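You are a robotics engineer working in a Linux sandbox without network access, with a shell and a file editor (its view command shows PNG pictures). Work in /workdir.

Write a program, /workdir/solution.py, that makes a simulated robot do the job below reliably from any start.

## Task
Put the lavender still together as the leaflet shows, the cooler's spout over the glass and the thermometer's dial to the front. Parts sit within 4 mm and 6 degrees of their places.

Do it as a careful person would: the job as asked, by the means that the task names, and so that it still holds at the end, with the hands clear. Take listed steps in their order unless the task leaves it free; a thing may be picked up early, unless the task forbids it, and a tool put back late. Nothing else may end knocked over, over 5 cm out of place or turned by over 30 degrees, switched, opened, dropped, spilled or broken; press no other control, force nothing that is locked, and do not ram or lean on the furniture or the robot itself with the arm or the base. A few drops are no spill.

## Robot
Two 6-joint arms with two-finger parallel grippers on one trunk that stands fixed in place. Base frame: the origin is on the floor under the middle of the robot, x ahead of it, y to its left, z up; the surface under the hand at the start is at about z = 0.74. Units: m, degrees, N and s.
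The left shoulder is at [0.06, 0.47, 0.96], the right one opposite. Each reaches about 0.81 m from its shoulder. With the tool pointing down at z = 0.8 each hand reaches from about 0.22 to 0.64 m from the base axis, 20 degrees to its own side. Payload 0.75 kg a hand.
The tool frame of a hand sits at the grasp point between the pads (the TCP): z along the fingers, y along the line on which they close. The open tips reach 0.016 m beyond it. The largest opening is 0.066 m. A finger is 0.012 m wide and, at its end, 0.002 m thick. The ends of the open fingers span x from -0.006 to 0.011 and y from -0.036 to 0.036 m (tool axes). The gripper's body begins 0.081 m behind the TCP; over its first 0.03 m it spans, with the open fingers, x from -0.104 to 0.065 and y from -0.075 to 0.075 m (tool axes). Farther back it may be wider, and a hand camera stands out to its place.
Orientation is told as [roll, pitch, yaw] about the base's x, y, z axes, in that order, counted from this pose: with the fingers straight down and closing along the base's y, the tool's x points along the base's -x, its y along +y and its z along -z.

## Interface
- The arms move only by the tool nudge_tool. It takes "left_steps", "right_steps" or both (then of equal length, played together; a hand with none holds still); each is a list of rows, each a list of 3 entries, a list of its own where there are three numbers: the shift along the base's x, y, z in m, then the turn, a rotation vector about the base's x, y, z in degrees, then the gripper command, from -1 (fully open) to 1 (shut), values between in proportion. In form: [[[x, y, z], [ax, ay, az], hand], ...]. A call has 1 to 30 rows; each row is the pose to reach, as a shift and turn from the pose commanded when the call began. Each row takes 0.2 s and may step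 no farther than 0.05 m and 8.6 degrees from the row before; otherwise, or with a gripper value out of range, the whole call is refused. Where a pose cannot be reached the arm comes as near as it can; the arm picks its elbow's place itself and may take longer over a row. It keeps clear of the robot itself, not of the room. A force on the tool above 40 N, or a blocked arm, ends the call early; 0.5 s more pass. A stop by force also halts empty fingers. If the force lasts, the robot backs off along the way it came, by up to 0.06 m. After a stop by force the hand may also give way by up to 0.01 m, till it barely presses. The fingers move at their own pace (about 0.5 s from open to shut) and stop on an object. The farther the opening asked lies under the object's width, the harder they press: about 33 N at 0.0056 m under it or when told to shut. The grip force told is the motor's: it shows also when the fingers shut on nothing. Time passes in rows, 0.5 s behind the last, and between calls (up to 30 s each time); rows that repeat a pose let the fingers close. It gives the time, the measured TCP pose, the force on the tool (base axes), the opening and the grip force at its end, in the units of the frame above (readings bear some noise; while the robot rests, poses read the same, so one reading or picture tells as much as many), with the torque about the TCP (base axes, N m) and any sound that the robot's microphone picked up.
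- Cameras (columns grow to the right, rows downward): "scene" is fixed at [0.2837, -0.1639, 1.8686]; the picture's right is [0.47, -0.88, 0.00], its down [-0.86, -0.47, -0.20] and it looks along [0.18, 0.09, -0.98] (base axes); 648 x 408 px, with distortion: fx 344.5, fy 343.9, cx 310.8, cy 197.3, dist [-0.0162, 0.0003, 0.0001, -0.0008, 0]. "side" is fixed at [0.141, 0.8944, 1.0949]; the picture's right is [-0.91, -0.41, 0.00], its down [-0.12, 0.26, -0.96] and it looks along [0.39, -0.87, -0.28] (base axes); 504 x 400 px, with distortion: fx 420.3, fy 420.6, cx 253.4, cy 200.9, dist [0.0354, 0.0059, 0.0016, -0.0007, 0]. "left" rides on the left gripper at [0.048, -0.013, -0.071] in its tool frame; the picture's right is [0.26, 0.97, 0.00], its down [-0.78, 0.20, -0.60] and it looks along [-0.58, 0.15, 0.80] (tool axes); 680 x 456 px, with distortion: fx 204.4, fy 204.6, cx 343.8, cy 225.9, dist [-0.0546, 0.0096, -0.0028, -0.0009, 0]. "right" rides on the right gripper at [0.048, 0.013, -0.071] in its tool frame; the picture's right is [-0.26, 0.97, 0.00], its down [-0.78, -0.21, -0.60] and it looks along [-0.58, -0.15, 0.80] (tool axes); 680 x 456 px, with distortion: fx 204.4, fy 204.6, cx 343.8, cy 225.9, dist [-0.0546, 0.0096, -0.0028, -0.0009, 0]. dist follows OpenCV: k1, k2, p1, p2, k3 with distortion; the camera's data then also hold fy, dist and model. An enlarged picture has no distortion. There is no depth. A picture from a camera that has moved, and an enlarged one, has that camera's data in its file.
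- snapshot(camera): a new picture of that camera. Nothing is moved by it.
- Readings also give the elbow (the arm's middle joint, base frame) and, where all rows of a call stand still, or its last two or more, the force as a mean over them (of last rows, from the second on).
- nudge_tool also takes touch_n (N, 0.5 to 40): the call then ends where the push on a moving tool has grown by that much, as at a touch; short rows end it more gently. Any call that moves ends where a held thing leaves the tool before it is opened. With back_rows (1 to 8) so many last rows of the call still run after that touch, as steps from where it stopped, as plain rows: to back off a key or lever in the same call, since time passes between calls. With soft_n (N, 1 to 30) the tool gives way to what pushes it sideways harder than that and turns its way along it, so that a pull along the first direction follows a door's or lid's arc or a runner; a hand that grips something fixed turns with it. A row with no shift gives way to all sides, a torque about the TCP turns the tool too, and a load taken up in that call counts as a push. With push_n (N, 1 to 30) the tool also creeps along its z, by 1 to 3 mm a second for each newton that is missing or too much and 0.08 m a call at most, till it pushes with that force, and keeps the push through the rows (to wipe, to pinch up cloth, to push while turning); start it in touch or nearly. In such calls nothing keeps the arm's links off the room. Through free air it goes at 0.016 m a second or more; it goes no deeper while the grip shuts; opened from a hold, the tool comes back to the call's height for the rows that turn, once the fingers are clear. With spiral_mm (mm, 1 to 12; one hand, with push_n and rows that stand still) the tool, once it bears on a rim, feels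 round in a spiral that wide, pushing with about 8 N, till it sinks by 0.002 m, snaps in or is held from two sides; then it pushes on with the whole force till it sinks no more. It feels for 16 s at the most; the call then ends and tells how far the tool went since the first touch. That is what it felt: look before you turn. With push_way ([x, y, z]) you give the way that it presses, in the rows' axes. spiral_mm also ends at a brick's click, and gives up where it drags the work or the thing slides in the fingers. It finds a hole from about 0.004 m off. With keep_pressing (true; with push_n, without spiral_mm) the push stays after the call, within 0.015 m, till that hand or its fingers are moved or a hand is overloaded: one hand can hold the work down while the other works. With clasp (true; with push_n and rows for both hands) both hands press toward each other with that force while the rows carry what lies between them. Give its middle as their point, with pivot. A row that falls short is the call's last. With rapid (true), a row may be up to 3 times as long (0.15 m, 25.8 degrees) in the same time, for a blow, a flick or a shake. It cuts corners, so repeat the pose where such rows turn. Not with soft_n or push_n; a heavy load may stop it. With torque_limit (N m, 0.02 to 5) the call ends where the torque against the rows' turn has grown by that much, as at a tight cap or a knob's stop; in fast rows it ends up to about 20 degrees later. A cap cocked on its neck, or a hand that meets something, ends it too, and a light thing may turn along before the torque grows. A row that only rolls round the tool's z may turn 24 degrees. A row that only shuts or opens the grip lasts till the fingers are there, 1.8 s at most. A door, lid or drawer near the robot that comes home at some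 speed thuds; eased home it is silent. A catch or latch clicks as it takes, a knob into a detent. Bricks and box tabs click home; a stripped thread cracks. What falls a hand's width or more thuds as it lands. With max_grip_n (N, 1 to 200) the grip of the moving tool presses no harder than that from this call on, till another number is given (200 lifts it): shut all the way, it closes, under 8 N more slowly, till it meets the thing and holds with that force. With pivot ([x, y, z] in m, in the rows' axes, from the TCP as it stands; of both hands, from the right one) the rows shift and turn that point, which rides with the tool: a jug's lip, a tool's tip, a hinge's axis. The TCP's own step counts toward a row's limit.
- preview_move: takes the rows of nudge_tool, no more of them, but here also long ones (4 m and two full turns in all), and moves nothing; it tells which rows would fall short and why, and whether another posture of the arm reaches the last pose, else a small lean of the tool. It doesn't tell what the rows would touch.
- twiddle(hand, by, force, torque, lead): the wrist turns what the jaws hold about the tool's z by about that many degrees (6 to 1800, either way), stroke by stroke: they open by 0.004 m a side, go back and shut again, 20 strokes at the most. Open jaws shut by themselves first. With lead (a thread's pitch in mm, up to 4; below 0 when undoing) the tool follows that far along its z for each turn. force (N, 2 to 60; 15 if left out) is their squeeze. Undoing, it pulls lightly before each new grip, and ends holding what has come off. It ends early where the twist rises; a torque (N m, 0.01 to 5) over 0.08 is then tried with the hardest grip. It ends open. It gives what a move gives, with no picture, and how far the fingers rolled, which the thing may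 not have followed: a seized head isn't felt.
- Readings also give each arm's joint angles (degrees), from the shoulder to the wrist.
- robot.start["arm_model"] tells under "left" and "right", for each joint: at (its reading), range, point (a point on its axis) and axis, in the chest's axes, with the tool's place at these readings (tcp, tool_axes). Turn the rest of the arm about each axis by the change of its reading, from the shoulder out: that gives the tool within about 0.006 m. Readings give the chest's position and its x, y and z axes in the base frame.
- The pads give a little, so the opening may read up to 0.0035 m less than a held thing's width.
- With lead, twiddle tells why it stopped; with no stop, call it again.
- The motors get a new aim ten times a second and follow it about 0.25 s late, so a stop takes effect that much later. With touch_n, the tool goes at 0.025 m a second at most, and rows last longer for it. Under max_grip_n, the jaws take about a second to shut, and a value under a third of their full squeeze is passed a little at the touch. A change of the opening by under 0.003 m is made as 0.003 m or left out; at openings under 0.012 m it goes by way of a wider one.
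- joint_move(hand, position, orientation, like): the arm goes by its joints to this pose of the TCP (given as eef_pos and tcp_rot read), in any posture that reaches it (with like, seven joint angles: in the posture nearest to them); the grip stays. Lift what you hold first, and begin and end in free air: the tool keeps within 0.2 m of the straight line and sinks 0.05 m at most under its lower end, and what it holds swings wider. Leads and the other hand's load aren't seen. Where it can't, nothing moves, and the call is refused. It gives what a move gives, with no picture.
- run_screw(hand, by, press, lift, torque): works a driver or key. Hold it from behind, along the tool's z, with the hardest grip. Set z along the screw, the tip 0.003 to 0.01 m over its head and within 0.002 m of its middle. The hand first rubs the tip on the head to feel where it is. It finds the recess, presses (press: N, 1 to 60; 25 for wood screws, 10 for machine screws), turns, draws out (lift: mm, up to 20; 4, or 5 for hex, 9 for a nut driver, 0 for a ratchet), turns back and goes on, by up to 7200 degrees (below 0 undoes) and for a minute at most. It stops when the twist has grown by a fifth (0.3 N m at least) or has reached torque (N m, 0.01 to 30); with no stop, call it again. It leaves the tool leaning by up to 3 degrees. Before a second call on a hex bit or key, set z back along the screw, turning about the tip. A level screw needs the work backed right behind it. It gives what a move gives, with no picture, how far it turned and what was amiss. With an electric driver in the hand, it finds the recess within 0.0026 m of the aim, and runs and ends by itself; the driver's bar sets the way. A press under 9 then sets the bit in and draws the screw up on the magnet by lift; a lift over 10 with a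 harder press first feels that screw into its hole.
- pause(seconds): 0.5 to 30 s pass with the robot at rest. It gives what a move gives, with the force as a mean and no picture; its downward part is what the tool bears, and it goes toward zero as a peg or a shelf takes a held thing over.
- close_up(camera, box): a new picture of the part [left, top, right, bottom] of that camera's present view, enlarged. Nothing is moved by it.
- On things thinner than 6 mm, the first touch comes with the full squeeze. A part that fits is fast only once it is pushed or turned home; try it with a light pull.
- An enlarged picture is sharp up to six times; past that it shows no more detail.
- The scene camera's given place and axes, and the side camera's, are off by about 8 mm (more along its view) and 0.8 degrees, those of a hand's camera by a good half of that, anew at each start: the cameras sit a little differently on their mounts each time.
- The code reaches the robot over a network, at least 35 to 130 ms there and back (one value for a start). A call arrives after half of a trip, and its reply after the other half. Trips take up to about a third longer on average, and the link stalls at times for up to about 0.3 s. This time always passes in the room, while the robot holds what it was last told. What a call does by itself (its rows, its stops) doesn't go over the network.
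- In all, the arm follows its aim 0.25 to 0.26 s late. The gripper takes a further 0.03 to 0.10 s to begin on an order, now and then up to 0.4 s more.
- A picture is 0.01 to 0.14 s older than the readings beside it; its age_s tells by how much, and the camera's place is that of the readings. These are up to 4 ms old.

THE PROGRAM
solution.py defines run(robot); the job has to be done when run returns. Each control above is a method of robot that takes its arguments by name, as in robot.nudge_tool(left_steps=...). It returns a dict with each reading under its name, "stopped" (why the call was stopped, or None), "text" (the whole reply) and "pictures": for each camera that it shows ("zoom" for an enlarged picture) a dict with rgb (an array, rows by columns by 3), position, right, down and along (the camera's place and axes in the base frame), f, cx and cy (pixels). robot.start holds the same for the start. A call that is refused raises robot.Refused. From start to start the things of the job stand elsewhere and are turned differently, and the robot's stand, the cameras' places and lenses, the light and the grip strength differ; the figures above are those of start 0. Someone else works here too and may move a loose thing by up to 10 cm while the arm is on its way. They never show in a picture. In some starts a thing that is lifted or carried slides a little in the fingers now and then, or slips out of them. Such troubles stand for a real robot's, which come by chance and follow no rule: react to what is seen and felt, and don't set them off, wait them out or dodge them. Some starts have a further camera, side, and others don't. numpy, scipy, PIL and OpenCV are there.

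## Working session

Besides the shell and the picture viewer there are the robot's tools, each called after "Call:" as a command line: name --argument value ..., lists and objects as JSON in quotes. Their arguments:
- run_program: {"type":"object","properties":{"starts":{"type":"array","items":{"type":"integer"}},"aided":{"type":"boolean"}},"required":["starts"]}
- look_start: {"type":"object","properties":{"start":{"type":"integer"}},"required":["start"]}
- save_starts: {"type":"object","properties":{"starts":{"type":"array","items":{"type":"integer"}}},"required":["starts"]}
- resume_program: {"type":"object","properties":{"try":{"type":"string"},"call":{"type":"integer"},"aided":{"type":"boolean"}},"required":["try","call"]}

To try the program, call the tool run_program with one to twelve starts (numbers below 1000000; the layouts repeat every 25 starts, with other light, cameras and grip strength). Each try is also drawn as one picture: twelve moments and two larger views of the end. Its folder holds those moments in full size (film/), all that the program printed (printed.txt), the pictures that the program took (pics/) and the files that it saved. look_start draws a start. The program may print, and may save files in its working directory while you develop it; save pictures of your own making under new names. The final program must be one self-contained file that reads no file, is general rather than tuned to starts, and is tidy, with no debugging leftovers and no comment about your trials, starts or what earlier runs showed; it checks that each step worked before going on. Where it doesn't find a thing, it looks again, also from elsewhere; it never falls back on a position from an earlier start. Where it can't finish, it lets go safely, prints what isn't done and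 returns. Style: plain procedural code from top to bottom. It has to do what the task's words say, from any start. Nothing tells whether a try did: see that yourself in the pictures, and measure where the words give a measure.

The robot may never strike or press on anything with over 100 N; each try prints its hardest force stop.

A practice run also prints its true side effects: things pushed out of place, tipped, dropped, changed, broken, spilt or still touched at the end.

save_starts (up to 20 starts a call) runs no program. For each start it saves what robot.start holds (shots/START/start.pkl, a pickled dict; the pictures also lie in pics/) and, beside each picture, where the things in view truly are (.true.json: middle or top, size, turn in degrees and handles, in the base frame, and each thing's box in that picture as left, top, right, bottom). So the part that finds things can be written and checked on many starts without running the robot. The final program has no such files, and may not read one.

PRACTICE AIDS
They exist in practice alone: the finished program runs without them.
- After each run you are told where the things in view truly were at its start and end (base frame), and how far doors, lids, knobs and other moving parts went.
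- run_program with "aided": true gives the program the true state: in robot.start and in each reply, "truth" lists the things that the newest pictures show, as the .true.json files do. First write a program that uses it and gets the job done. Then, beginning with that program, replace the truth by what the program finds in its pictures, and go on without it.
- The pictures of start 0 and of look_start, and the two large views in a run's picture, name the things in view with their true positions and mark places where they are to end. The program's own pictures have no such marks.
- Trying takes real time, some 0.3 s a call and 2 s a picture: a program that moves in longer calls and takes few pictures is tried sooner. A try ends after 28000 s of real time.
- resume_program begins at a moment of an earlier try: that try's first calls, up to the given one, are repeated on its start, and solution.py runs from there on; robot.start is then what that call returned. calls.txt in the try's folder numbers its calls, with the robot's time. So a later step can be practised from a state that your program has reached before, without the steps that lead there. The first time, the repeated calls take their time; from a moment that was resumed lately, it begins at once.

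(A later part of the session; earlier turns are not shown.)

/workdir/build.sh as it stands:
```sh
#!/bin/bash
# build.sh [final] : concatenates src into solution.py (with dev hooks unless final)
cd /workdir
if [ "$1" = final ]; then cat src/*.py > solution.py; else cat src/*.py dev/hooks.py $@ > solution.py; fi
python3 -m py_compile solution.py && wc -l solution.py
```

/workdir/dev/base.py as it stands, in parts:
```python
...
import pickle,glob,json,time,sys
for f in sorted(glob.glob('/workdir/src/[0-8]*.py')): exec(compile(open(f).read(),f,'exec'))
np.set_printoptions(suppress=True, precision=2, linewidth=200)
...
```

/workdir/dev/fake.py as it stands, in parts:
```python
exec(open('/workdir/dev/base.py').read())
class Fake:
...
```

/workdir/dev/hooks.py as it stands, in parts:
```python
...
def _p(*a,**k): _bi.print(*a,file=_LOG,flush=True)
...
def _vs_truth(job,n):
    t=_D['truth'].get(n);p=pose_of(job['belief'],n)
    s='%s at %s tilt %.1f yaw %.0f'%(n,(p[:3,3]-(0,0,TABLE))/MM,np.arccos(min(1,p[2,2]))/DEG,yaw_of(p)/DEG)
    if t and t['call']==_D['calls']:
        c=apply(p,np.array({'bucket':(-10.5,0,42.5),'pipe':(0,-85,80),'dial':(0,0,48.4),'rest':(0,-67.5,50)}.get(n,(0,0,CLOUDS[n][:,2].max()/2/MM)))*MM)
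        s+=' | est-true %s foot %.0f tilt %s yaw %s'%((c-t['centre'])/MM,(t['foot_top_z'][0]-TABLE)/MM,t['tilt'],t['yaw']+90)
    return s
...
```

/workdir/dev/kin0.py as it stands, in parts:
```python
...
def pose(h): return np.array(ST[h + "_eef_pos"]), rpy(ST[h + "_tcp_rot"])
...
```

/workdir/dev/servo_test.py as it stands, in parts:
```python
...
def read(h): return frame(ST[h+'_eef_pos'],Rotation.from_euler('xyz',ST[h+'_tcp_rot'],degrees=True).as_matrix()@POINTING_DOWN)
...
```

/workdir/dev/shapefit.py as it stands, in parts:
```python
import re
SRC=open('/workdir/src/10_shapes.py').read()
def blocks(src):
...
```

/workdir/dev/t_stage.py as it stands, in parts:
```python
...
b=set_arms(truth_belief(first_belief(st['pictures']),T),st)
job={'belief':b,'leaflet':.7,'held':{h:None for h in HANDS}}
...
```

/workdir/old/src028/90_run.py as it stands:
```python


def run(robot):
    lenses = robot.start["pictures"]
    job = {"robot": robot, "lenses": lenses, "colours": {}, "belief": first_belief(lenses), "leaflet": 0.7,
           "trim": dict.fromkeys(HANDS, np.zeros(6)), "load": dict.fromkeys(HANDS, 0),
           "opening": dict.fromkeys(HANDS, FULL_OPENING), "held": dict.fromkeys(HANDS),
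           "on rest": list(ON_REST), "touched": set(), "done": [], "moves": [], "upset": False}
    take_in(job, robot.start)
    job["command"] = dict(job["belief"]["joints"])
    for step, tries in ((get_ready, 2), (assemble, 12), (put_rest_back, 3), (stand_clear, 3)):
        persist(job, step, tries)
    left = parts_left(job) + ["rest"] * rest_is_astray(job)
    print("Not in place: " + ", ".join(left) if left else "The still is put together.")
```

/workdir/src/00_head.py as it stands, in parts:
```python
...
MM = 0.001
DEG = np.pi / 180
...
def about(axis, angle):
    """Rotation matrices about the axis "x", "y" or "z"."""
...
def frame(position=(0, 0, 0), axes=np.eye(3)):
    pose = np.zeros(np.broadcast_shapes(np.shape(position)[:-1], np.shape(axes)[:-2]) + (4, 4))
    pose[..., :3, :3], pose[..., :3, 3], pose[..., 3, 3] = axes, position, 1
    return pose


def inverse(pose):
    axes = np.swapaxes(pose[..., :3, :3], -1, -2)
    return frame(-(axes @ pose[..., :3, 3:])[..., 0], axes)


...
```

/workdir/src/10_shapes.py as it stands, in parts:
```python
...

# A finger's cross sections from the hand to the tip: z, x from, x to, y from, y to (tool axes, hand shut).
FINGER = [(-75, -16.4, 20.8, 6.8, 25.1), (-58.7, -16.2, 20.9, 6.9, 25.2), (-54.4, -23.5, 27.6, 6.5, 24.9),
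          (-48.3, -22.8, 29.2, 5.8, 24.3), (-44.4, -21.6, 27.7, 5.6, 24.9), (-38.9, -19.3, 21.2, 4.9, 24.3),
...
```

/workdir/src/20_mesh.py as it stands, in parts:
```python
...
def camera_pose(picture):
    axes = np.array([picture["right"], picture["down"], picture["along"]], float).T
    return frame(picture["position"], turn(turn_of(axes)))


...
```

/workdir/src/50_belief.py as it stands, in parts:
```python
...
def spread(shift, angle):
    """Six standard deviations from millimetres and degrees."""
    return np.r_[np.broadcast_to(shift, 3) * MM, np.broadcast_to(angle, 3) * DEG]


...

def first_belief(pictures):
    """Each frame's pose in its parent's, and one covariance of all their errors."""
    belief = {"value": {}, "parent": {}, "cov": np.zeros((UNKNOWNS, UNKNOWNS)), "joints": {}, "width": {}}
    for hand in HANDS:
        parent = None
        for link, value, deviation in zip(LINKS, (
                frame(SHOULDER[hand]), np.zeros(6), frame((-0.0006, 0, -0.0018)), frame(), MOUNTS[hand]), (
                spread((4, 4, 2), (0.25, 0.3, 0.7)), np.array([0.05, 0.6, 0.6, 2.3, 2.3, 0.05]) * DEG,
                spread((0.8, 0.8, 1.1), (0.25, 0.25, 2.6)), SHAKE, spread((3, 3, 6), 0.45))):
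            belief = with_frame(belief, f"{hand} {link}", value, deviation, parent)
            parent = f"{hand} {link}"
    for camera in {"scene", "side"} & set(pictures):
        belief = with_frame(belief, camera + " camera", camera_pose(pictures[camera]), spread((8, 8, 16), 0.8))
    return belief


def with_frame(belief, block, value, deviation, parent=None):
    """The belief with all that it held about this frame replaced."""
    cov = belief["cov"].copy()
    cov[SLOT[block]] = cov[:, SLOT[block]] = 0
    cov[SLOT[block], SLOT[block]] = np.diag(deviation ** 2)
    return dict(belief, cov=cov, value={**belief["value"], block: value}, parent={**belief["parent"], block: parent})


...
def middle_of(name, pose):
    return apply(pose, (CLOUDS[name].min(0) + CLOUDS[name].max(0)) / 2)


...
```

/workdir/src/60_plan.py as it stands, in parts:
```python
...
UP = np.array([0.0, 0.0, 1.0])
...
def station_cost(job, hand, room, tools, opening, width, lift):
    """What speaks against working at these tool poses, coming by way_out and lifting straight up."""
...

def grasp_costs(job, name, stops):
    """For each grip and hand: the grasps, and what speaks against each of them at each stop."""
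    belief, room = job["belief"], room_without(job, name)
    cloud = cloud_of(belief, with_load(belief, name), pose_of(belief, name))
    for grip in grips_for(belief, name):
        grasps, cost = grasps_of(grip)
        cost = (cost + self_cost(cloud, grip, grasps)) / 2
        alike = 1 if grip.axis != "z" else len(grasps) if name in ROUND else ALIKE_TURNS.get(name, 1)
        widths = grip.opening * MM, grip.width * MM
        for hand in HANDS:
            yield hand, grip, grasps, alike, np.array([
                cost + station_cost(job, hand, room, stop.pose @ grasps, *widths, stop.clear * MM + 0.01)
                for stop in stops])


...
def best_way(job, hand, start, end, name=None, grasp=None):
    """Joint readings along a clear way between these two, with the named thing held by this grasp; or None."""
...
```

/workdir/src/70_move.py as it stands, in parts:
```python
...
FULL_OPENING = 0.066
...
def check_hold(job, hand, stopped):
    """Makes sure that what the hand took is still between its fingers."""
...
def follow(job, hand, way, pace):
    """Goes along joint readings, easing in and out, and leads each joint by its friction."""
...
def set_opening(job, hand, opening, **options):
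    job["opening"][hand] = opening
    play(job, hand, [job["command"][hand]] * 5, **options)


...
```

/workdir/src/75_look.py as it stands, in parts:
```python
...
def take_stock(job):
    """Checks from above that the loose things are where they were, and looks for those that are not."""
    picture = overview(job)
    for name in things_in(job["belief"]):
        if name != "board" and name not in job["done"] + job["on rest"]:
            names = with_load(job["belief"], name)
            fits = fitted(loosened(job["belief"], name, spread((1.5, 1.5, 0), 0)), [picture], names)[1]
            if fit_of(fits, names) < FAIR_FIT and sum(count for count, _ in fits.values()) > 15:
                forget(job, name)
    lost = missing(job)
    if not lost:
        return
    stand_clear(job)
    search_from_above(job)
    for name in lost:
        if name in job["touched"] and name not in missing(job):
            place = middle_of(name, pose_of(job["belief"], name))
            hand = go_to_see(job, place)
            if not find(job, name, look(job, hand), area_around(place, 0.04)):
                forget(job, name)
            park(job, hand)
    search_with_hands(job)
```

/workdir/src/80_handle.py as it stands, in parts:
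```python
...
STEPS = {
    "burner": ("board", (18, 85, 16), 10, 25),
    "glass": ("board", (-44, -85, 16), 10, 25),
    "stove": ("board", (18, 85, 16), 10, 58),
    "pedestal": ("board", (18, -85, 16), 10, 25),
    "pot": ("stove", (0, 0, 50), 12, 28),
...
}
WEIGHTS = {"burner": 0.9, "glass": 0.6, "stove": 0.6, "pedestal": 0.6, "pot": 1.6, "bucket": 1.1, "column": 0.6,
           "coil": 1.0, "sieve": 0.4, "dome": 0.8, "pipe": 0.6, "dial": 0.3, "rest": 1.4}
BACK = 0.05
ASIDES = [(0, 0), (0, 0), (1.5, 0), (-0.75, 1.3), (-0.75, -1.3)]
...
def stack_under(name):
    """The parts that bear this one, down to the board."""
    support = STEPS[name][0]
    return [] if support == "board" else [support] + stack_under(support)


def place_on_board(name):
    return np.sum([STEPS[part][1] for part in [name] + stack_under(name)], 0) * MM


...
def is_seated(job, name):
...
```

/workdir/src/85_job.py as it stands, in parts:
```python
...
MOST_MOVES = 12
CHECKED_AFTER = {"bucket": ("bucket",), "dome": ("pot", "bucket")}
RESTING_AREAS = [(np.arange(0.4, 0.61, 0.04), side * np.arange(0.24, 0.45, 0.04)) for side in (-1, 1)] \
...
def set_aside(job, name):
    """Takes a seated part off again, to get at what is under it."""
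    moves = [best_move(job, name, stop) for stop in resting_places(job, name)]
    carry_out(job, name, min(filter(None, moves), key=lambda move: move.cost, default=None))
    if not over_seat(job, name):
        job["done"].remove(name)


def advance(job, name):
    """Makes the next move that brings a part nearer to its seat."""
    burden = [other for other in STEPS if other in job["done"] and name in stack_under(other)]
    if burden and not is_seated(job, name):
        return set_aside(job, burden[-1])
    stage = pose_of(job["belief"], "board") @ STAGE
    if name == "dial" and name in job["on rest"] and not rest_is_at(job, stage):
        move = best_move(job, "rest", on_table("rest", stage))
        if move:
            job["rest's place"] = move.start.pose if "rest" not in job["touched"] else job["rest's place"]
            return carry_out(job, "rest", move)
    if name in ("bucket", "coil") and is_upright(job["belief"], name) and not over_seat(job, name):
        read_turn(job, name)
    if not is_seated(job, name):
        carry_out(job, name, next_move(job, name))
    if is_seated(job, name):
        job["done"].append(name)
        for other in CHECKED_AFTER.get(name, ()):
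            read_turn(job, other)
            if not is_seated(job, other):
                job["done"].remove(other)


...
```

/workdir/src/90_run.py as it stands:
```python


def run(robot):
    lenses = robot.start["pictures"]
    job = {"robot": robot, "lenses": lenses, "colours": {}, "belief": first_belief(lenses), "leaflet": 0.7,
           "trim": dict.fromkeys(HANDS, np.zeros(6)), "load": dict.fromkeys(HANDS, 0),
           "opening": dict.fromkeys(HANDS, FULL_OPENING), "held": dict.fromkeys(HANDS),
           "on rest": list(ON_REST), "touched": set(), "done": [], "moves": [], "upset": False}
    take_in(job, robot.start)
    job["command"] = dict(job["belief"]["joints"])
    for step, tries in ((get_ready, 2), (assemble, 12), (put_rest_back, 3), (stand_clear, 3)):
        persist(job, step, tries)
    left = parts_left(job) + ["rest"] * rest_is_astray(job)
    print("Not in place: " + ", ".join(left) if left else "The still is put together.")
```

```bash
cd /workdir; cat dev/inject.py; for s in 77 81; do echo == $s; awk '/INJECT drop coil/{f=1} f&&/take sieve/{exit} f' runs/028_start$s/log.txt | grep -v "look[0-9]\|settle\|glide" | cut -c1-150 | head -120; done
```

```text
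# ======== fault injection (dev only)
_I={}
_seat_of=seat_of
def seat_of(job,name):
    s=_seat_of(job,name)
    if 'dome' in job['done']: _I['turn']=0
    if _I['turn'] and name in _I['which']: s=s._replace(pose=s.pose@frame(axes=about('z',_I['turn']*DEG)))
    return s
_travel=travel
def travel(job,hand,joints):
    name=job['held'][hand]
    if name in _I['drop']:
        f=_I['drop'].pop(name);b=job['belief']
        way=best_way(job,hand,b['joints'][hand],joints,name,inverse(b['value'][name]))
        if way is not None and f>2: follow(job,hand,way[:f],0.028)
        _p('   INJECT drop',name,f,_vs_truth(job,name))
        set_opening(job,hand,min(FULL_OPENING,b['width'][hand]+0.008));set_opening(job,hand,0)
        check_hold(job,hand,'left the tool')
    return _travel(job,hand,joints)
_run2=run
def run(robot):
    r=np.random.default_rng(int(abs(robot.start['left_eef_pos'][0])*1e4)+int(abs(robot.start['right_eef_pos'][1])*1e4))
    _I['turn']=int(r.choice([0,8,-8]));_I['which']=[('pot',),('bucket',)][r.integers(2)]
    names=list(r.choice(['burner','stove','pedestal','bucket','column','coil','sieve','dome','rest','glass','pot','dial'],3,replace=False))
    _I['drop']={str(n):int(r.choice([0,0,5,7,9])) for n in names}
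    print(_I);_p(_I)
    _run2(robot)
== 77
   INJECT drop coil 5 coil at [ 371.1 -307.6   79.1] tilt 0.7 yaw 3 | est-true [-1.5 -1.2  0.6] foot 78 tilt 1 yaw 1.0
   opening 30.1 -> 29.9 force 0.0
[317 1095s] forget coil
   MISHAP 317 the coil slipped out of the fingers
[317 1095s] free_hands
   opening 20.0 -> 20.1 force 0.1
   opening 66.0 -> 66.0 force 0.0
[322 1102s] look_over
   look_over gla332:69 sto273:47 ped76:56 pot440:81 buc490:74 col195:74
[325 1105s] take_stock
   find coil True coil at [ 452.2 -268.3   28. ] tilt 90.6 yaw 171 | est-true [-2.9 -1.7 -0.5] foot -2 tilt 90 yaw 89.0
[332 1174s] go_to_see
   find coil True coil at [ 451.3 -268.1   26.8] tilt 89.6 yaw 170 | est-true [-4.  -1.6 -0.8] foot -2 tilt 90 yaw 89.0
[340 1231s] search_with_hands
   seated coil False [ -75.5 -181.9  -68.4]
[340 1232s] resting_places coil
[340 1366s] take coil
   plan right 5.5 az1 t9 r-9 -> az-50 t90 r0 None [ 520. -320.  740.]
     refind 215 near 0.75 far 0.75
       coil at [ 451.3 -268.4   27.3] tilt 89.8 yaw 171 | est-true [-4.  -1.9 -0.6] foot -2 tilt 90 yaw 89.0
     refind 229 near 0.76 far 0.76
       coil at [ 451.2 -268.3   27.2] tilt 89.8 yaw 172 | est-true [-4.  -1.8 -0.7] foot -2 tilt 90 yaw 89.0
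     refind 270 near 0.79 far 0.79
       coil at [ 451.3 -268.6   27.7] tilt 90.0 yaw 172 | est-true [-4.  -2.1 -0.3] foot -2 tilt 90 yaw 89.0
   opening 0.0 -> 20.7 force 29.3
     refind FAILED 229 near 0.20 far 0.17 inhand [ 0. -0.  0.] [0. 0. 0.]
       coil at [ 451.6 -267.8   61.1] tilt 90.0 yaw 173 | est-true [-5.7 -4.3 15.1] foot -4 tilt 65 yaw 166.0
     refind FAILED 217 near 0.22 far 0.14 inhand [ 0. -0.  0.] [0. 0. 0.]
       coil at [ 451.6 -267.9   61.2] tilt 90.0 yaw 173 | est-true [-5.7 -4.3 15.2] foot -4 tilt 65 yaw 166.0
   MISHAP 350 the coil is not where it should be
[350 1419s] free_hands
[350 1419s] put coil
     refind FAILED 258 near 0.18 far 0.28 FAR inhand [ 0. -0.  0.] [0. 0. 0.]
       coil at [ 451.  -268.2   64.8] tilt 89.7 yaw 170 | est-true [-7.4 -4.7 17.1] foot -5 tilt 61 yaw 163.0
     refind FAILED 219 near 0.24 far 0.20 inhand [ 0. -0.  0.] [0. 0. 0.]
       coil at [ 451.  -268.2   64.9] tilt 89.7 yaw 170 | est-true [-7.4 -4.7 17.1] foot -5 tilt 61 yaw 163.0
   MISHAP 353 the coil is not where it should be
[353 1428s] set_down right
   opening 42.0 -> 41.5 force 0.0
[363 1457s] forget coil
   opening 66.0 -> 66.0 force 0.0
[365 1463s] look_over
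   look_over gla330:69 sto281:45 ped76:57 pot433:82 buc494:75 col193:77
[368 1468s] take_stock
   find coil True coil at [ 449.7 -273.    28.3] tilt 90.7 yaw 162 | est-true [-5.3 -2.4 -0.3] foot -6 tilt 90 yaw 89.0
[375 1527s] go_to_see
   find coil True coil at [ 449.  -272.9   27. ] tilt 89.5 yaw 162 | est-true [-6.1 -2.3 -0.5] foot -6 tilt 90 yaw 89.0
[383 1590s] search_with_hands
   seated coil False [ -75.9 -186.2  -68.1]
[383 1594s] resting_places coil
[383 1749s] take coil
   plan right 4.7 az-21 t28 r-27 -> az-60 t80 r0 None [ 520. -320.  740.]
     refind 202 near 0.75 far 0.77
       coil at [ 449.2 -273.4   27.3] tilt 89.9 yaw 162 | est-true [-5.9 -2.8 -0.6] foot -6 tilt 90 yaw 89.0
     refind 225 near 0.77 far 0.78
       coil at [ 449.  -273.4   27.6] tilt 90.0 yaw 163 | est-true [-6.  -2.9 -0.5] foot -6 tilt 90 yaw 89.0
     refind 259 near 0.75 far 0.76
       coil at [ 449.  -273.4   27.7] tilt 90.2 yaw 163 | est-true [-6.  -2.8 -0.4] foot -6 tilt 90 yaw 89.0
   opening 0.0 -> 21.8 force 28.7
     refind 255 near 0.19 far 0.38 FAR inhand [ 1.7 -1.6 11.6] [ -1.2 -13.8   3.2]
       coil at [ 459.7 -275.5   28. ] tilt 76.9 yaw 167 | est-true [-4.  -8.3 -4. ] foot -7 tilt 67 yaw 155.0
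[392 1797s] put coil
     refind 236 near 0.28 far 0.70 FAR inhand [  6.3   0.9 -10.1] [ -0.3 -21.3  -1.8]
       coil at [ 532.  -342.5   50. ] tilt 21.5 yaw 42 | est-true [-6.6 -3.3 -0.1] foot 37 tilt 22 yaw 46.0
     refind 226 near 0.79 far 0.79 inhand [ 0.2  0.2 -0.5] [ 0.1 -0.2 -0. ]
       coil at [ 518.7 -320.2   31.2] tilt 0.6 yaw 40 | est-true [-5.9 -2.7 -0.3] foot 31 tilt 1 yaw 43.0
     refind 226 near 0.80 far 0.80 inhand [ 0.   0.1 -0. ] [-0.  -0.  -0.1]
       coil at [ 518.8 -320.2    8.4] tilt 0.5 yaw 40 | est-true [-6.  -2.8 -0. ] foot 8 tilt 1 yaw 43.0
     refind 228 near 0.80 far 0.80 inhand [-0.  0. -0.] [-0.   0.2 -0.2]
       coil at [ 519.5 -318.9    0.4] tilt 0.2 yaw 40 | est-true [-6.3 -2.9 -0. ] foot 0 tilt 0 yaw 43.0
   lower True
   opening 42.0 -> 41.8 force 0.1
     refind 107 near 0.76 far 0.77
       coil at [ 519.1 -318.6    0.2] tilt 0.2 yaw 41 | est-true [-6.8 -2.8  0.7] foot 0 tilt 0 yaw 43.0
   seated coil False [  -5.3 -231.4  -95.1]
[404 1850s] take_stock
   opening 66.0 -> 66.0 force 0.0
   read_turn coil at [ 519.4 -318.7    0. ] tilt 0.1 yaw 43 | est-true [-6.6 -2.8  0.6] foot 0 tilt 0 yaw 43.0
   seated coil False [  -5.1 -231.5  -95.3]
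[410 1974s] take coil
   plan right 0.9 az73 t30 r0 -> az29 t30 r0 bucket [525.9 -87.3 835.3]
     refind 117 near 0.83 far 0.85
       coil at [ 519.1 -319.4    0.1] tilt 0.1 yaw 44 | est-true [-6.9 -3.3  0.7] foot 0 tilt 0 yaw 43.0
     refind 119 near 0.82 far 0.82
       coil at [ 519.  -319.7    0.2] tilt 0.2 yaw 44 | est-true [-6.9 -3.5  0.7] foot 0 tilt 0 yaw 43.0
     refind 153 near 0.75 far 0.74
       coil at [ 518.9 -319.6    0.1] tilt 0.3 yaw 44 | est-true [-6.9 -3.4  0.6] foot 0 tilt 0 yaw 43.0
   opening 0.0 -> 22.1 force 28.9
     refind 155 near 0.73 far 0.73 inhand [-0.1 -0.2 -0.3] [-0.2 -0.3 -0. ]
       coil at [ 517.9 -320.1   33.6] tilt 0.3 yaw 44 | est-true [-6.8 -3.9  0.1] foot 33 tilt 0 yaw 43.0
[419 2015s] put coil
     refind 278 near 0.76 far 0.77 inhand [ 0.1 -0.   0.3] [-0.3  0.  -0.3]
       coil at [527.  -85.8 189.7] tilt 0.3 yaw 0 | est-true [-5.2 -2.9  0.3] foot 189 tilt 1 yaw -1.0
     refind 269 near 0.77 far 0.78 inhand [ 0.2 -0.  -0.3] [-0.1  0.2 -0.2]
       coil at [526.3 -87.5 183.2] tilt 0.1 yaw -0 | est-true [-4.7 -2.4 -0.3] foot 183 tilt 0 yaw -2.0
     refind 57 near 0.71 far 0.73 inhand [-0.3  0.1 -0.1] [-0.1  0.7  0. ]
       coil at [525.1 -87.1 107.9] tilt 0.3 yaw -1 | est-true [-5.6 -3.1  0.5] foot 107 tilt 1 yaw -2.0
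     refind 44 near 0.74 far 0.73 inhand [-0.3  0.   0.1] [0.1 1.7 0.2]
       coil at [523.5 -88.1  96.3] tilt 1.4 yaw -1 | est-true [-6.4 -3.5 -0.2] foot 96 tilt 1 yaw -2.0
   lower True
   opening 42.0 -> 42.2 force 0.1
     refind 66 near 0.78 far 0.78
       coil at [523.5 -87.5  95.2] tilt 1.9 yaw -2 | est-true [-6.8 -3.2  0.8] foot 95 tilt 0 yaw -2.0
   seated coil True [-2.5  0.1 -0.1]
[441 2072s] take_stock
   seated sieve False [-161.  -543.3 -154.8]
[442 2076s] resting_places sieve
== 81
   INJECT drop coil 5 coil at [ 361.9 -331.4   74.3] tilt 0.4 yaw 15 | est-true [-0.9  1.3  0.8] foot 73 tilt 1 yaw 13.0
   opening 30.3 -> 30.2 force 0.0
[296 927s] forget coil
   MISHAP 296 the coil slipped out of the fingers
[296 927s] free_hands
   opening 20.0 -> 20.2 force 0.1
   opening 66.0 -> 65.9 force 0.1
[301 940s] look_over
   look_over gla323:68 sto297:49 ped67:61 pot374:78 buc493:73 col222:74
[304 946s] take_stock
   find coil True coil at [ 313.  -399.2   26.4] tilt 90.2 yaw -140 | est-true [-1.3  2.4 -1.8] foot -11 tilt 90 yaw 174.0
[311 1013s] go_to_see
   find coil True coil at [ 312.7 -398.9   27.8] tilt 90.0 yaw -133 | est-true [-1.5  2.8 -0.2] foot -11 tilt 90 yaw 174.0
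[319 1074s] search_with_hands
   seated coil False [-216.3 -316.6  -67. ]
[319 1077s] resting_places coil
[319 1205s] take coil
   plan right 2.2 az-177 t20 r-3 -> az160 t20 r-6 None [ 430.7 -302.6  766.9]
     refind 209 near 0.75 far 0.73
       coil at [ 313.2 -399.2   27.5] tilt 90.1 yaw -133 | est-true [-1.   2.5 -0.6] foot -11 tilt 90 yaw 174.0
     refind 258 near 0.79 far 0.79
       coil at [ 313.5 -399.3   27.5] tilt 90.1 yaw -133 | est-true [-0.7  2.4 -0.6] foot -11 tilt 90 yaw 174.0
     refind 325 near 0.80 far 0.79
       coil at [ 313.6 -399.1   27.7] tilt 90.1 yaw -132 | est-true [-0.7  2.5 -0.5] foot -11 tilt 90 yaw 174.0
   opening 0.0 -> 52.6 force 32.8
     refind 318 near 0.80 far 0.80 inhand [-0.2 -0.9  0.4] [ 0.2  0.1 -0.2]
       coil at [ 313.5 -399.5   59.7] tilt 89.5 yaw -132 | est-true [0.2 2.  0.2] foot 21 tilt 89 yaw 174.0
[330 1239s] put coil
     refind 316 near 0.79 far 0.80 inhand [-0.1 -0.   0.1] [ 0.  0. -0.]
       coil at [ 430.2 -301.1   66.8] tilt 90.3 yaw -160 | est-true [-1.3  2.8  0.6] foot 28 tilt 90 yaw 143.0
     refind 313 near 0.80 far 0.80 inhand [-0. -0.  0.] [ 0.1 -0.   0. ]
       coil at [ 430.6 -301.5   61. ] tilt 90.5 yaw -160 | est-true [-1.8  2.7  0.5] foot 21 tilt 90 yaw 143.0
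     refind 312 near 0.77 far 0.76 inhand [-0. -0. -0.] [-0.1 -0.   0. ]
       coil at [ 430.8 -301.6   34.5] tilt 90.4 yaw -160 | est-true [-1.6  2.4  0.1] foot -5 tilt 90 yaw 143.0
     refind 316 near 0.76 far 0.76 inhand [-0. -0. -0.] [-0.   0.1 -0. ]
       coil at [ 432.7 -301.8   27.8] tilt 90.5 yaw -161 | est-true [-1.8  2.2  0.3] foot -12 tilt 90 yaw 143.0
   lower True
   opening 66.0 -> 65.9 force 0.0
     refind 217 near 0.72 far 0.73
       coil at [ 431.1 -303.9   27.9] tilt 90.3 yaw -161 | est-true [-1.5  3.  -0.3] foot -11 tilt 90 yaw 143.0
   seated coil False [ -97.4 -222.2  -67.1]
[341 1269s] take_stock
   seated coil False [ -97.4 -222.2  -67.1]
[342 1274s] resting_places coil
[342 1367s] take coil
   plan right 3.9 az-60 t33 r-15 -> az-40 t59 r0 None [ 400. -280.  740.]
     refind 86 near 0.85 far 0.85
       coil at [ 430.7 -303.9   27.7] tilt 89.9 yaw -161 | est-true [-1.5  3.3 -0.2] foot -11 tilt 90 yaw 143.0
     refind 100 near 0.85 far 0.86
       coil at [ 430.5 -303.8   27.8] tilt 89.9 yaw -161 | est-true [-1.8  3.4 -0.1] foot -11 tilt 90 yaw 143.0
     refind 117 near 0.83 far 0.82
       coil at [ 430.4 -303.4   28.2] tilt 90.0 yaw -161 | est-true [-1.9  3.8  0.2] foot -11 tilt 90 yaw 143.0
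   opening 0.0 -> 22.3 force 33.1
     refind 80 near 0.32 far 0.76 FAR inhand [ 0.2 -0.8 -0.2] [-0.7 20.2 -1.8]
       coil at [ 419.9 -305.4   27.8] tilt 69.8 yaw -163 | est-true [-2.6  3.7 -0. ] foot -8 tilt 70 yaw 155.0
[354 1416s] put coil
   STOPPED nudge_tool stopped in row 21 (right hand): the held thing left the tool; the commanded pose is now the measured one | t: 703.8 left_eef_pos
[356 1425s] forget coil
   MISHAP 356 the coil slipped out of the fingers
[356 1425s] free_hands
   opening 20.0 -> 20.2 force 0.0
   opening 66.0 -> 65.9 force 0.1
[360 1434s] look_over
   look_over gla321:69 sto291:51 ped68:60 pot376:79 buc492:74 col223:74
[363 1439s] take_stock
   find coil True coil at [ 397.4 -321.5   26.8] tilt 88.7 yaw -170 | est-true [-1.1  2.7  0. ] foot -1 tilt 90 yaw 168.0
[370 1475s] go_to_see
   find coil True coil at [ 396.1 -324.1   26. ] tilt 89.8 yaw -176 | est-true [-2.4  0.2 -1.8] foot -1 tilt 90 yaw 168.0
[378 1545s] search_with_hands
   seated coil False [-131.5 -239.   -68.9]
[378 1549s] resting_places coil
[378 1659s] take coil
   plan right 4.5 az-17 t40 r-5 -> az-50 t50 r0 None [ 400. -280.  740.]
     refind 150 near 0.69 far 0.74
       coil at [ 396.7 -325.5   26.7] tilt 89.7 yaw -177 | est-true [-1.9 -1.1 -1. ] foot -1 tilt 90 yaw 168.0
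     refind 164 near 0.80 far 0.81
       coil at [ 396.  -325.5   27.3] tilt 89.7 yaw -177 | est-true [-2.4 -0.9 -0.4] foot -1 tilt 90 yaw 168.0
     refind 226 near 0.81 far 0.81
       coil at [ 396.3 -325.6   27.8] tilt 90.0 yaw -177 | est-true [-2.1 -0.9 -0.2] foot -1 tilt 90 yaw 168.0
   opening 0.0 -> 53.6 force 33.5
     refind 221 near 0.80 far 0.81 inhand [ 0.  -1.  -0.1] [-0.3 -0.3 -0. ]
       coil at [ 394.3 -328.8   61.8] tilt 90.1 yaw -177 | est-true [-2.2 -0.3  0.6] foot 33 tilt 90 yaw 168.0
[388 1710s] put coil
     refind 235 near 0.79 far 0.79 inhand [-1.1  0.1 -1.1] [-0.2  0.3  0.4]
       coil at [ 398.7 -280.4   40.5] tilt 0.4 yaw -41 | est-true [-2.6 -0.1  0.1] foot 40 tilt 0 yaw -61.0
     refind 238 near 0.79 far 0.79 inhand [-0.  0. -0.] [-0.1 -0.   0.2]
       coil at [ 399.1 -279.9   34.3] tilt 0.1 yaw -40 | est-true [-2.8 -0.8 -0.1] foot 34 tilt 0 yaw -60.0
     refind 236 near 0.78 far 0.78 inhand [-0.  0.  0.] [-0.2 -0.   0.1]
       coil at [ 399.6 -280.2    8.1] tilt 0.3 yaw -41 | est-true [-2.3 -1.   0.7] foot 8 tilt 0 yaw -60.0
     refind 234 near 0.78 far 0.78 inhand [-0.1 -0.  -0.1] [-0.1 -0.3  0.1]
       coil at [ 399.9 -280.     0.6] tilt 0.2 yaw -40 | est-true [-3.2 -1.2  0.2] foot 0 tilt 0 yaw -60.0
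   lower True
   opening 66.0 -> 65.9 force 0.0
     refind 144 near 0.81 far 0.80
       coil at [ 399.5 -280.     0.6] tilt 0.2 yaw -39 | est-true [-3.3 -1.1  1.1] foot 0 tilt 0 yaw -60.0
   seated coil False [-128.  -194.7  -94.3]
[401 1757s] take_stock
   read_turn coil at [ 400.  -279.8    0.1] tilt 0.1 yaw -58 | est-true [-2.8 -0.9  0.7] foot 0 tilt 0 yaw -60.0
   seated coil False [-127.6 -194.3  -94.8]
[407 1829s] take coil
   plan right 1.3 az-38 t34 r0 -> az20 t35 r0 bucket [526.9 -85.1 835.1]
     refind 101 near 0.83 far 0.84
       coil at [ 399.9 -279.4    0.2] tilt 0.4 yaw -58 | est-true [-2.9 -0.7  0.7] foot 0 tilt 0 yaw -60.0
     refind 114 near 0.82 far 0.83
       coil at [ 399.8 -279.3    0.2] tilt 0.5 yaw -58 | est-true [-2.8 -0.6  0.7] foot 0 tilt 0 yaw -60.0
     refind 193 near 0.77 far 0.77
       coil at [ 400.  -279.6    0.1] tilt 0.2 yaw -58 | est-true [-2.9 -0.8  0.6] foot 0 tilt 0 yaw -60.0
   opening 0.0 -> 21.6 force 32.9
     refind 187 near 0.76 far 0.77 inhand [-0.  -0.2 -0.5] [ 0.  -0.2  0.4]
       coil at [ 401.3 -279.8   34.6] tilt 0.4 yaw -59 | est-true [-2.1 -0.9  0.2] foot 34 tilt 0 yaw -60.0
[418 1877s] put coil
     refind 317 near 0.78 far 0.79 inhand [0.2 0.1 0.1] [-0.  -0.1  0.1]
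       coil at [527.8 -83.8 197. ] tilt 0.8 yaw 0 | est-true [-3.8 -0.2 -0.4] foot 197 tilt 1 yaw -1.0
     refind 283 near 0.77 far 0.78 inhand [ 0.   0.1 -0.1] [ 0.2 -0.1 -0. ]
       coil at [528.2 -84.  187.8] tilt 0.5 yaw 0 | est-true [-3.2 -0.1  0.4] foot 188 tilt 0 yaw -1.0
     refind 49 near 0.75 far 0.73 inhand [-0.1  0.1 -0.2] [0.1 0.8 0.5]
       coil at [525.1 -84.5 106.2] tilt 0.6 yaw -0 | est-true [-4.3 -0.5  0.7] foot 106 tilt 0 yaw -1.0
     refind 48 near 0.74 far 0.69 inhand [-0.5 -0.   0.8] [-0.1  2.2  0.4]
       coil at [525.1 -84.6  95.3] tilt 2.0 yaw -0 | est-true [-4.2 -0.2 -0.2] foot 95 tilt 0 yaw 0.0
   lower True
```

```bash
cd /workdir; cp -r src old/src029a; python3 - <<'EOF'
import re
def sub(path, a, b):
    s=open(path).read(); assert s.count(a)==1,(path,a,s.count(a)); open(path,'w').write(s.replace(a,b))
W='''WEIGHTS = {"burner": 0.9, "glass": 0.6, "stove": 0.6, "pedestal": 0.6, "pot": 1.6, "bucket": 1.1, "column": 0.6,
           "coil": 1.0, "sieve": 0.4, "dome": 0.8, "pipe": 0.6, "dial": 0.3, "rest": 1.4}
'''
sub('src/80_handle.py',W,'')
sub('src/10_shapes.py','''
# A finger's cross sections''','''
# What the parts weigh (N).
'''+W+'''
# A finger's cross sections''')
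sub('src/60_plan.py','''def grasp_costs(job, name, stops):''','''def swing_cost(name, pose, grasps):
    """What speaks against grasps in which a lying part's weight would swing it round the pads."""
    tools = pose @ grasps
    levers = (np.cross(middle_of(name, pose) - tools[..., :3, 3], UP) * tools[..., :3, 1]).sum(-1)
    return 150 * np.clip(WEIGHTS[name] * np.abs(levers) - 0.025, 0, None) * (pose[2, 2] < 0.9)


def grasp_costs(job, name, stops):''')
sub('src/60_plan.py','''                cost + station_cost(job, hand, room, stop.pose @ grasps, *widths, stop.clear * MM + 0.01)
                for stop in stops])''','''                cost + station_cost(job, hand, room, stop.pose @ grasps, *widths, stop.clear * MM + 0.01)
                + swing_cost(name, stop.pose, grasps) for stop in stops])''')
sub('src/85_job.py','''CHECKED_AFTER = {"bucket": ("bucket",), "dome": ("pot", "bucket")}''',
 '''CHECKED_AFTER = {"pot": ("stove",), "bucket": ("bucket",), "column": ("pot",), "dome": ("stove", "pot", "bucket")}''')
sub('src/80_handle.py','''def place_on_board(name):''','''def burden_of(job, name):
    """The seated parts that this one bears, from the bottom up."""
    return [other for other in STEPS if other in job["done"] and name in stack_under(other)]


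def place_on_board(name):''')
sub('src/85_job.py','''    burden = [other for other in STEPS if other in job["done"] and name in stack_under(other)]
    if burden and not is_seated(job, name):
        return set_aside(job, burden[-1])
''','''    if burden_of(job, name) and not is_seated(job, name):
        return set_aside(job, burden_of(job, name)[-1])
''')
sub('src/75_look.py','''        if name != "board" and name not in job["done"] + job["on rest"]:''',
'''        if name != "board" and name not in job["done"] + job["on rest"] and not burden_of(job, name):''')
EOF
grep -n "side" src/*.py | grep -n "camera"; cat dev/t_fallen.py | head -40
```

```text
17:src/50_belief.py:12:BLOCKS = [f"{hand} {link}" for hand in HANDS for link in LINKS] + ["scene camera", "side camera"] + list(SHAPES)
18:src/50_belief.py:36:    for camera in {"scene", "side"} & set(pictures):
35:src/75_look.py:179:    """Looks at the table from a few sides, to learn how this arm and its camera differ from their readings."""
41:src/80_handle.py:82:    """Pictures of a part by this hand's camera and, over its seat, also by the other hand's from the side."""
exec(open('dev/t_plan.py').read().split('\nif __name__')[0])
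rng=np.random.default_rng(int(sys.argv[1]))
for n in sys.argv[3:]:
  A=resting_attitudes(n)
  for k in range(int(sys.argv[2])):
    s=int(rng.integers(25));job,T=make_job(s)
    for m in STEPS:
        if m==n: break
        job['belief']=with_frame(job['belief'],m,seat_of(job,m).pose,np.zeros(6));job['done'].append(m)
    home=pose_of(job['belief'],n)[:3,3]
    if n=='dial':
        job['belief']=with_frame(job['belief'],'rest',B@STAGE,np.zeros(6));home=(B@STAGE)[:3,3]+(0,.046,0)
    if n=='pipe': home=home+pose_of(job['belief'],n)[:3,:3]@(0,-.08,0)
    job['on rest']=[x for x in job['on rest'] if x!=n];room=room_without(job,n)
    a=A[k%min(len(A),4)]
    while True:
        c=home+(np.array([.53,0,0])-home)*rng.uniform(0,.5)+rng.normal(0,.04,3);c[2]=TABLE
        pose=frame(c,about('z',rng.uniform(0,6.28)))@a
        if room[0].query(apply(pose,CLOUDS[n]))[0].min()>.004 and not(abs(c[0]-.5124)<.09 and abs(c[1])<.16): break
    job['belief']=with_frame(job['belief'],n,pose,np.zeros(6));t=time.time();out=[]
    for j in range(5):
        if is_seated(job,n): break
        m=next_move(job,n)
        if m is None: out.append('NONE');break
        out.append('%s%.1f g%d/%d>%s'%(m.hand[0],m.cost,m.grip.width,m.grip.short,m.goal.support or 'up%.1f'%m.goal.pose[2,2]))
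        job['belief']=with_frame(job['belief'],n,m.goal.pose,np.zeros(6))
    print(n,s,(c[:2]/MM).round(),'down',(-pose[2,:3]).round(1),'top az %.0f'%(np.arctan2(pose[1,2],pose[0,2])/DEG),out,'OK' if is_seated(job,n) else 'FAIL','%.0fs'%(time.time()-t),flush=True)
```

```bash
cd /workdir; python3 - <<'EOF'
def sub(path, a, b):
    s=open(path).read(); assert s.count(a)==1,(path,a,s.count(a)); open(path,'w').write(s.replace(a,b))
sub('src/50_belief.py','''["scene camera", "side camera"]''','''["scene camera"]''')
sub('src/50_belief.py','''def first_belief(pictures):''','''def first_belief(scene_picture):''')
sub('src/50_belief.py','''    for camera in {"scene", "side"} & set(pictures):
        belief = with_frame(belief, camera + " camera", camera_pose(pictures[camera]), spread((8, 8, 16), 0.8))
    return belief
''','''    return with_frame(belief, "scene camera", camera_pose(scene_picture), spread((8, 8, 16), 0.8))
''')
sub('src/90_run.py','''first_belief(lenses)''','''first_belief(lenses["scene"])''')
sub('dev/base.py','''exec(compile(open(f).read(),f,'exec'))''','''exec(compile(open(f).read().replace('["scene camera"]','["scene camera","side camera"]' if os.environ.get('OLD') else '["scene camera"]'),f,'exec'))''')
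EOF
grep -n "first_belief" dev/*.py | cut -c1-160; cat dev/t_plan.py | head -20
```

```text
dev/coil8.py:12:    b=first_belief(st0['pictures'])
dev/collect3.py:6:    job = {"robot": robot, "lenses": lenses, "colours": {}, "belief": first_belief(lenses), "leaflet": 0.7,
dev/colours_collect.py:33:    st,T=shot(s);b=set_arms(truth_belief(first_belief(st['pictures']),T),st);out=[]
dev/colours_collect.py:43:    b=truth_belief(first_belief({r['cam']:r['pics'][0][1] for r in OUT}),T);tabs={};tints={}
dev/t_dial.py:9:    b=set_arms(truth_belief(first_belief(st['pictures']),T),st)
dev/t_find.py:5:    b=first_belief(D['start'])
dev/t_fit.py:12:    b=first_belief({r['cam']:r['pics'][0][1] for r in OUT});b=truth_belief(b,T);tabs={}
dev/t_plan.py:5:    st,T=shot(s);b=set_arms(truth_belief(first_belief(st['pictures']),T),st);b=with_riders(b,['pipe','dial'])
dev/t_stage.py:6:b=set_arms(truth_belief(first_belief(st['pictures']),T),st)
exec(open('dev/t_fit.py').read().split("if __name__")[0])
B=frame([.5124,0,TABLE])
def f(job,h,a): return 'az%4d t%3d r%3d q%s'%(np.arctan2(a[1,2],a[0,2])/DEG,np.arccos(-a[2,2])/DEG,np.arcsin(a[2,1])/DEG,np.round(joints_to_reach(job['belief'],h,a)/DEG).astype(int))
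def make_job(s):
    st,T=shot(s);b=set_arms(truth_belief(first_belief(st['pictures']),T),st);b=with_riders(b,['pipe','dial'])
    far=max(apply(T[n],CLOUDS[n])[:,0].max() for n in T if T[n][1,3]>0)
    return {'belief':b,'leaflet':max(.7,far+.02),'held':{h:None for h in HANDS},'opening':{h:.04 for h in HANDS},'done':[],'on rest':['pipe','dial']},T
def show(job,s,n,m,quiet=False):
    if m is None: print(s,n,'NONE');return False
    if not quiet or m.cost>float(os.environ.get("C",3.3)) or not m.goal.support: print(s,'%-8s'%n,m.hand[0],'%.1f'%m.cost,f(job,m.hand,m.start.pose@m.grasp),'->',f(job,m.hand,m.goal.pose@m.grasp),m.goal.support or (m.goal.pose[:3,3]/MM).round(),'up %.1f yaw %.0f'%(m.goal.pose[2,2],yaw_of(m.goal.pose)/DEG),flush=True)
    job['belief']=with_frame(job['belief'],n,m.goal.pose,np.zeros(6));return True
if __name__=='__main__':
  for s in [int(a) for a in sys.argv[1:]]:
    job,T=make_job(s)
    for n in STEPS:
        if n=='dial': show(job,s,'rest',best_move(job,'rest',on_table('rest',B@STAGE)))
        for k in range(4):
            if is_seated(job,n) or not show(job,s,n,next_move(job,n),k==0): break
        job['done'].append(n)
    show(job,s,'rest',best_move(job,'rest',on_table('rest',T['rest'])))
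```

```bash
cd /workdir; sed -i "s/first_belief(st\['pictures'\])/first_belief(st['pictures']['scene'])/" dev/t_plan.py dev/t_dial.py dev/t_stage.py; (timeout 550 python3 dev/t_fallen.py 5 4 coil > v/f1.txt 2>&1 &  timeout 550 python3 dev/t_fallen.py 6 2 pot dome > v/f2.txt 2>&1; wait); cut -c1-200 v/f1.txt v/f2.txt
cat > dev/inject2.py <<'EOF'

# ======== fault injection (dev only): the stove is seated turned, the coil is dropped
_I={}
_seat_of=seat_of
def seat_of(job,name):
    s=_seat_of(job,name)
    if _I['until'] in job['done']: _I['turn']=0
    if _I['turn'] and name=='stove': s=s._replace(pose=s.pose@frame(axes=about('z',_I['turn']*DEG)))
    return s
_travel=travel
def travel(job,hand,joints):
    name=job['held'][hand]
    if name in _I['drop']:
        f=_I['drop'].pop(name);b=job['belief']
        way=best_way(job,hand,b['joints'][hand],joints,name,inverse(b['value'][name]))
        if way is not None and f>2: follow(job,hand,way[:f],0.028)
        _p('   INJECT drop',name,f,_vs_truth(job,name))
        set_opening(job,hand,min(FULL_OPENING,b['width'][hand]+0.008));set_opening(job,hand,0)
        check_hold(job,hand,'left the tool')
    return _travel(job,hand,joints)
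_run2=run
def run(robot):
    r=np.random.default_rng(int(abs(robot.start['left_eef_pos'][0])*1e4)+int(abs(robot.start['right_eef_pos'][1])*1e4))
    _I['turn']=int(r.choice([10,-10]));_I['until']=['pot','dome'][r.integers(2)]
    _I['drop']={'coil':int(r.choice([5,7,9]))}
    print(_I);_p(_I)
    _run2(robot)
EOF
./build.sh dev/inject2.py
```

```text
coil 16 [ 422. -258.] down [ 0.6 -0.8  0. ] top az 179 ['r3.2 g53/0>up1.0', 'r0.8 g22/0>up1.0', 'r1.6 g22/0>bucket'] OK 28s
coil 20 [ 402. -232.] down [ 0.6 -0.8  0. ] top az -112 ['r3.3 g53/0>up1.0', 'r0.9 g22/0>bucket'] OK 17s
coil 2 [ 381. -255.] down [ 0.6 -0.8  0. ] top az 41 ['r5.6 g53/0>up1.0', 'r0.9 g22/0>bucket'] OK 46s
coil 9 [ 400. -212.] down [ 0.6 -0.8  0. ] top az -56 ['r2.2 g53/0>up1.0', 'r1.1 g22/0>bucket'] OK 34s
pot 11 [323. 212.] down [ 0. -0.  1.] top az 119 ['NONE'] FAIL 31s
pot 13 [472. 196.] down [0.8 0.4 0.5] top az -20 ['l22.8 g56/0>stove'] OK 46s
dome 5 [637. 182.] down [0.7 0.4 0.6] top az -13 ['NONE'] FAIL 11s
dome 3 [563. 246.] down [ 0.2  0.8 -0.6] top az 35 ['l1.0 g22/0>column'] OK 1s
2079 solution.py
```

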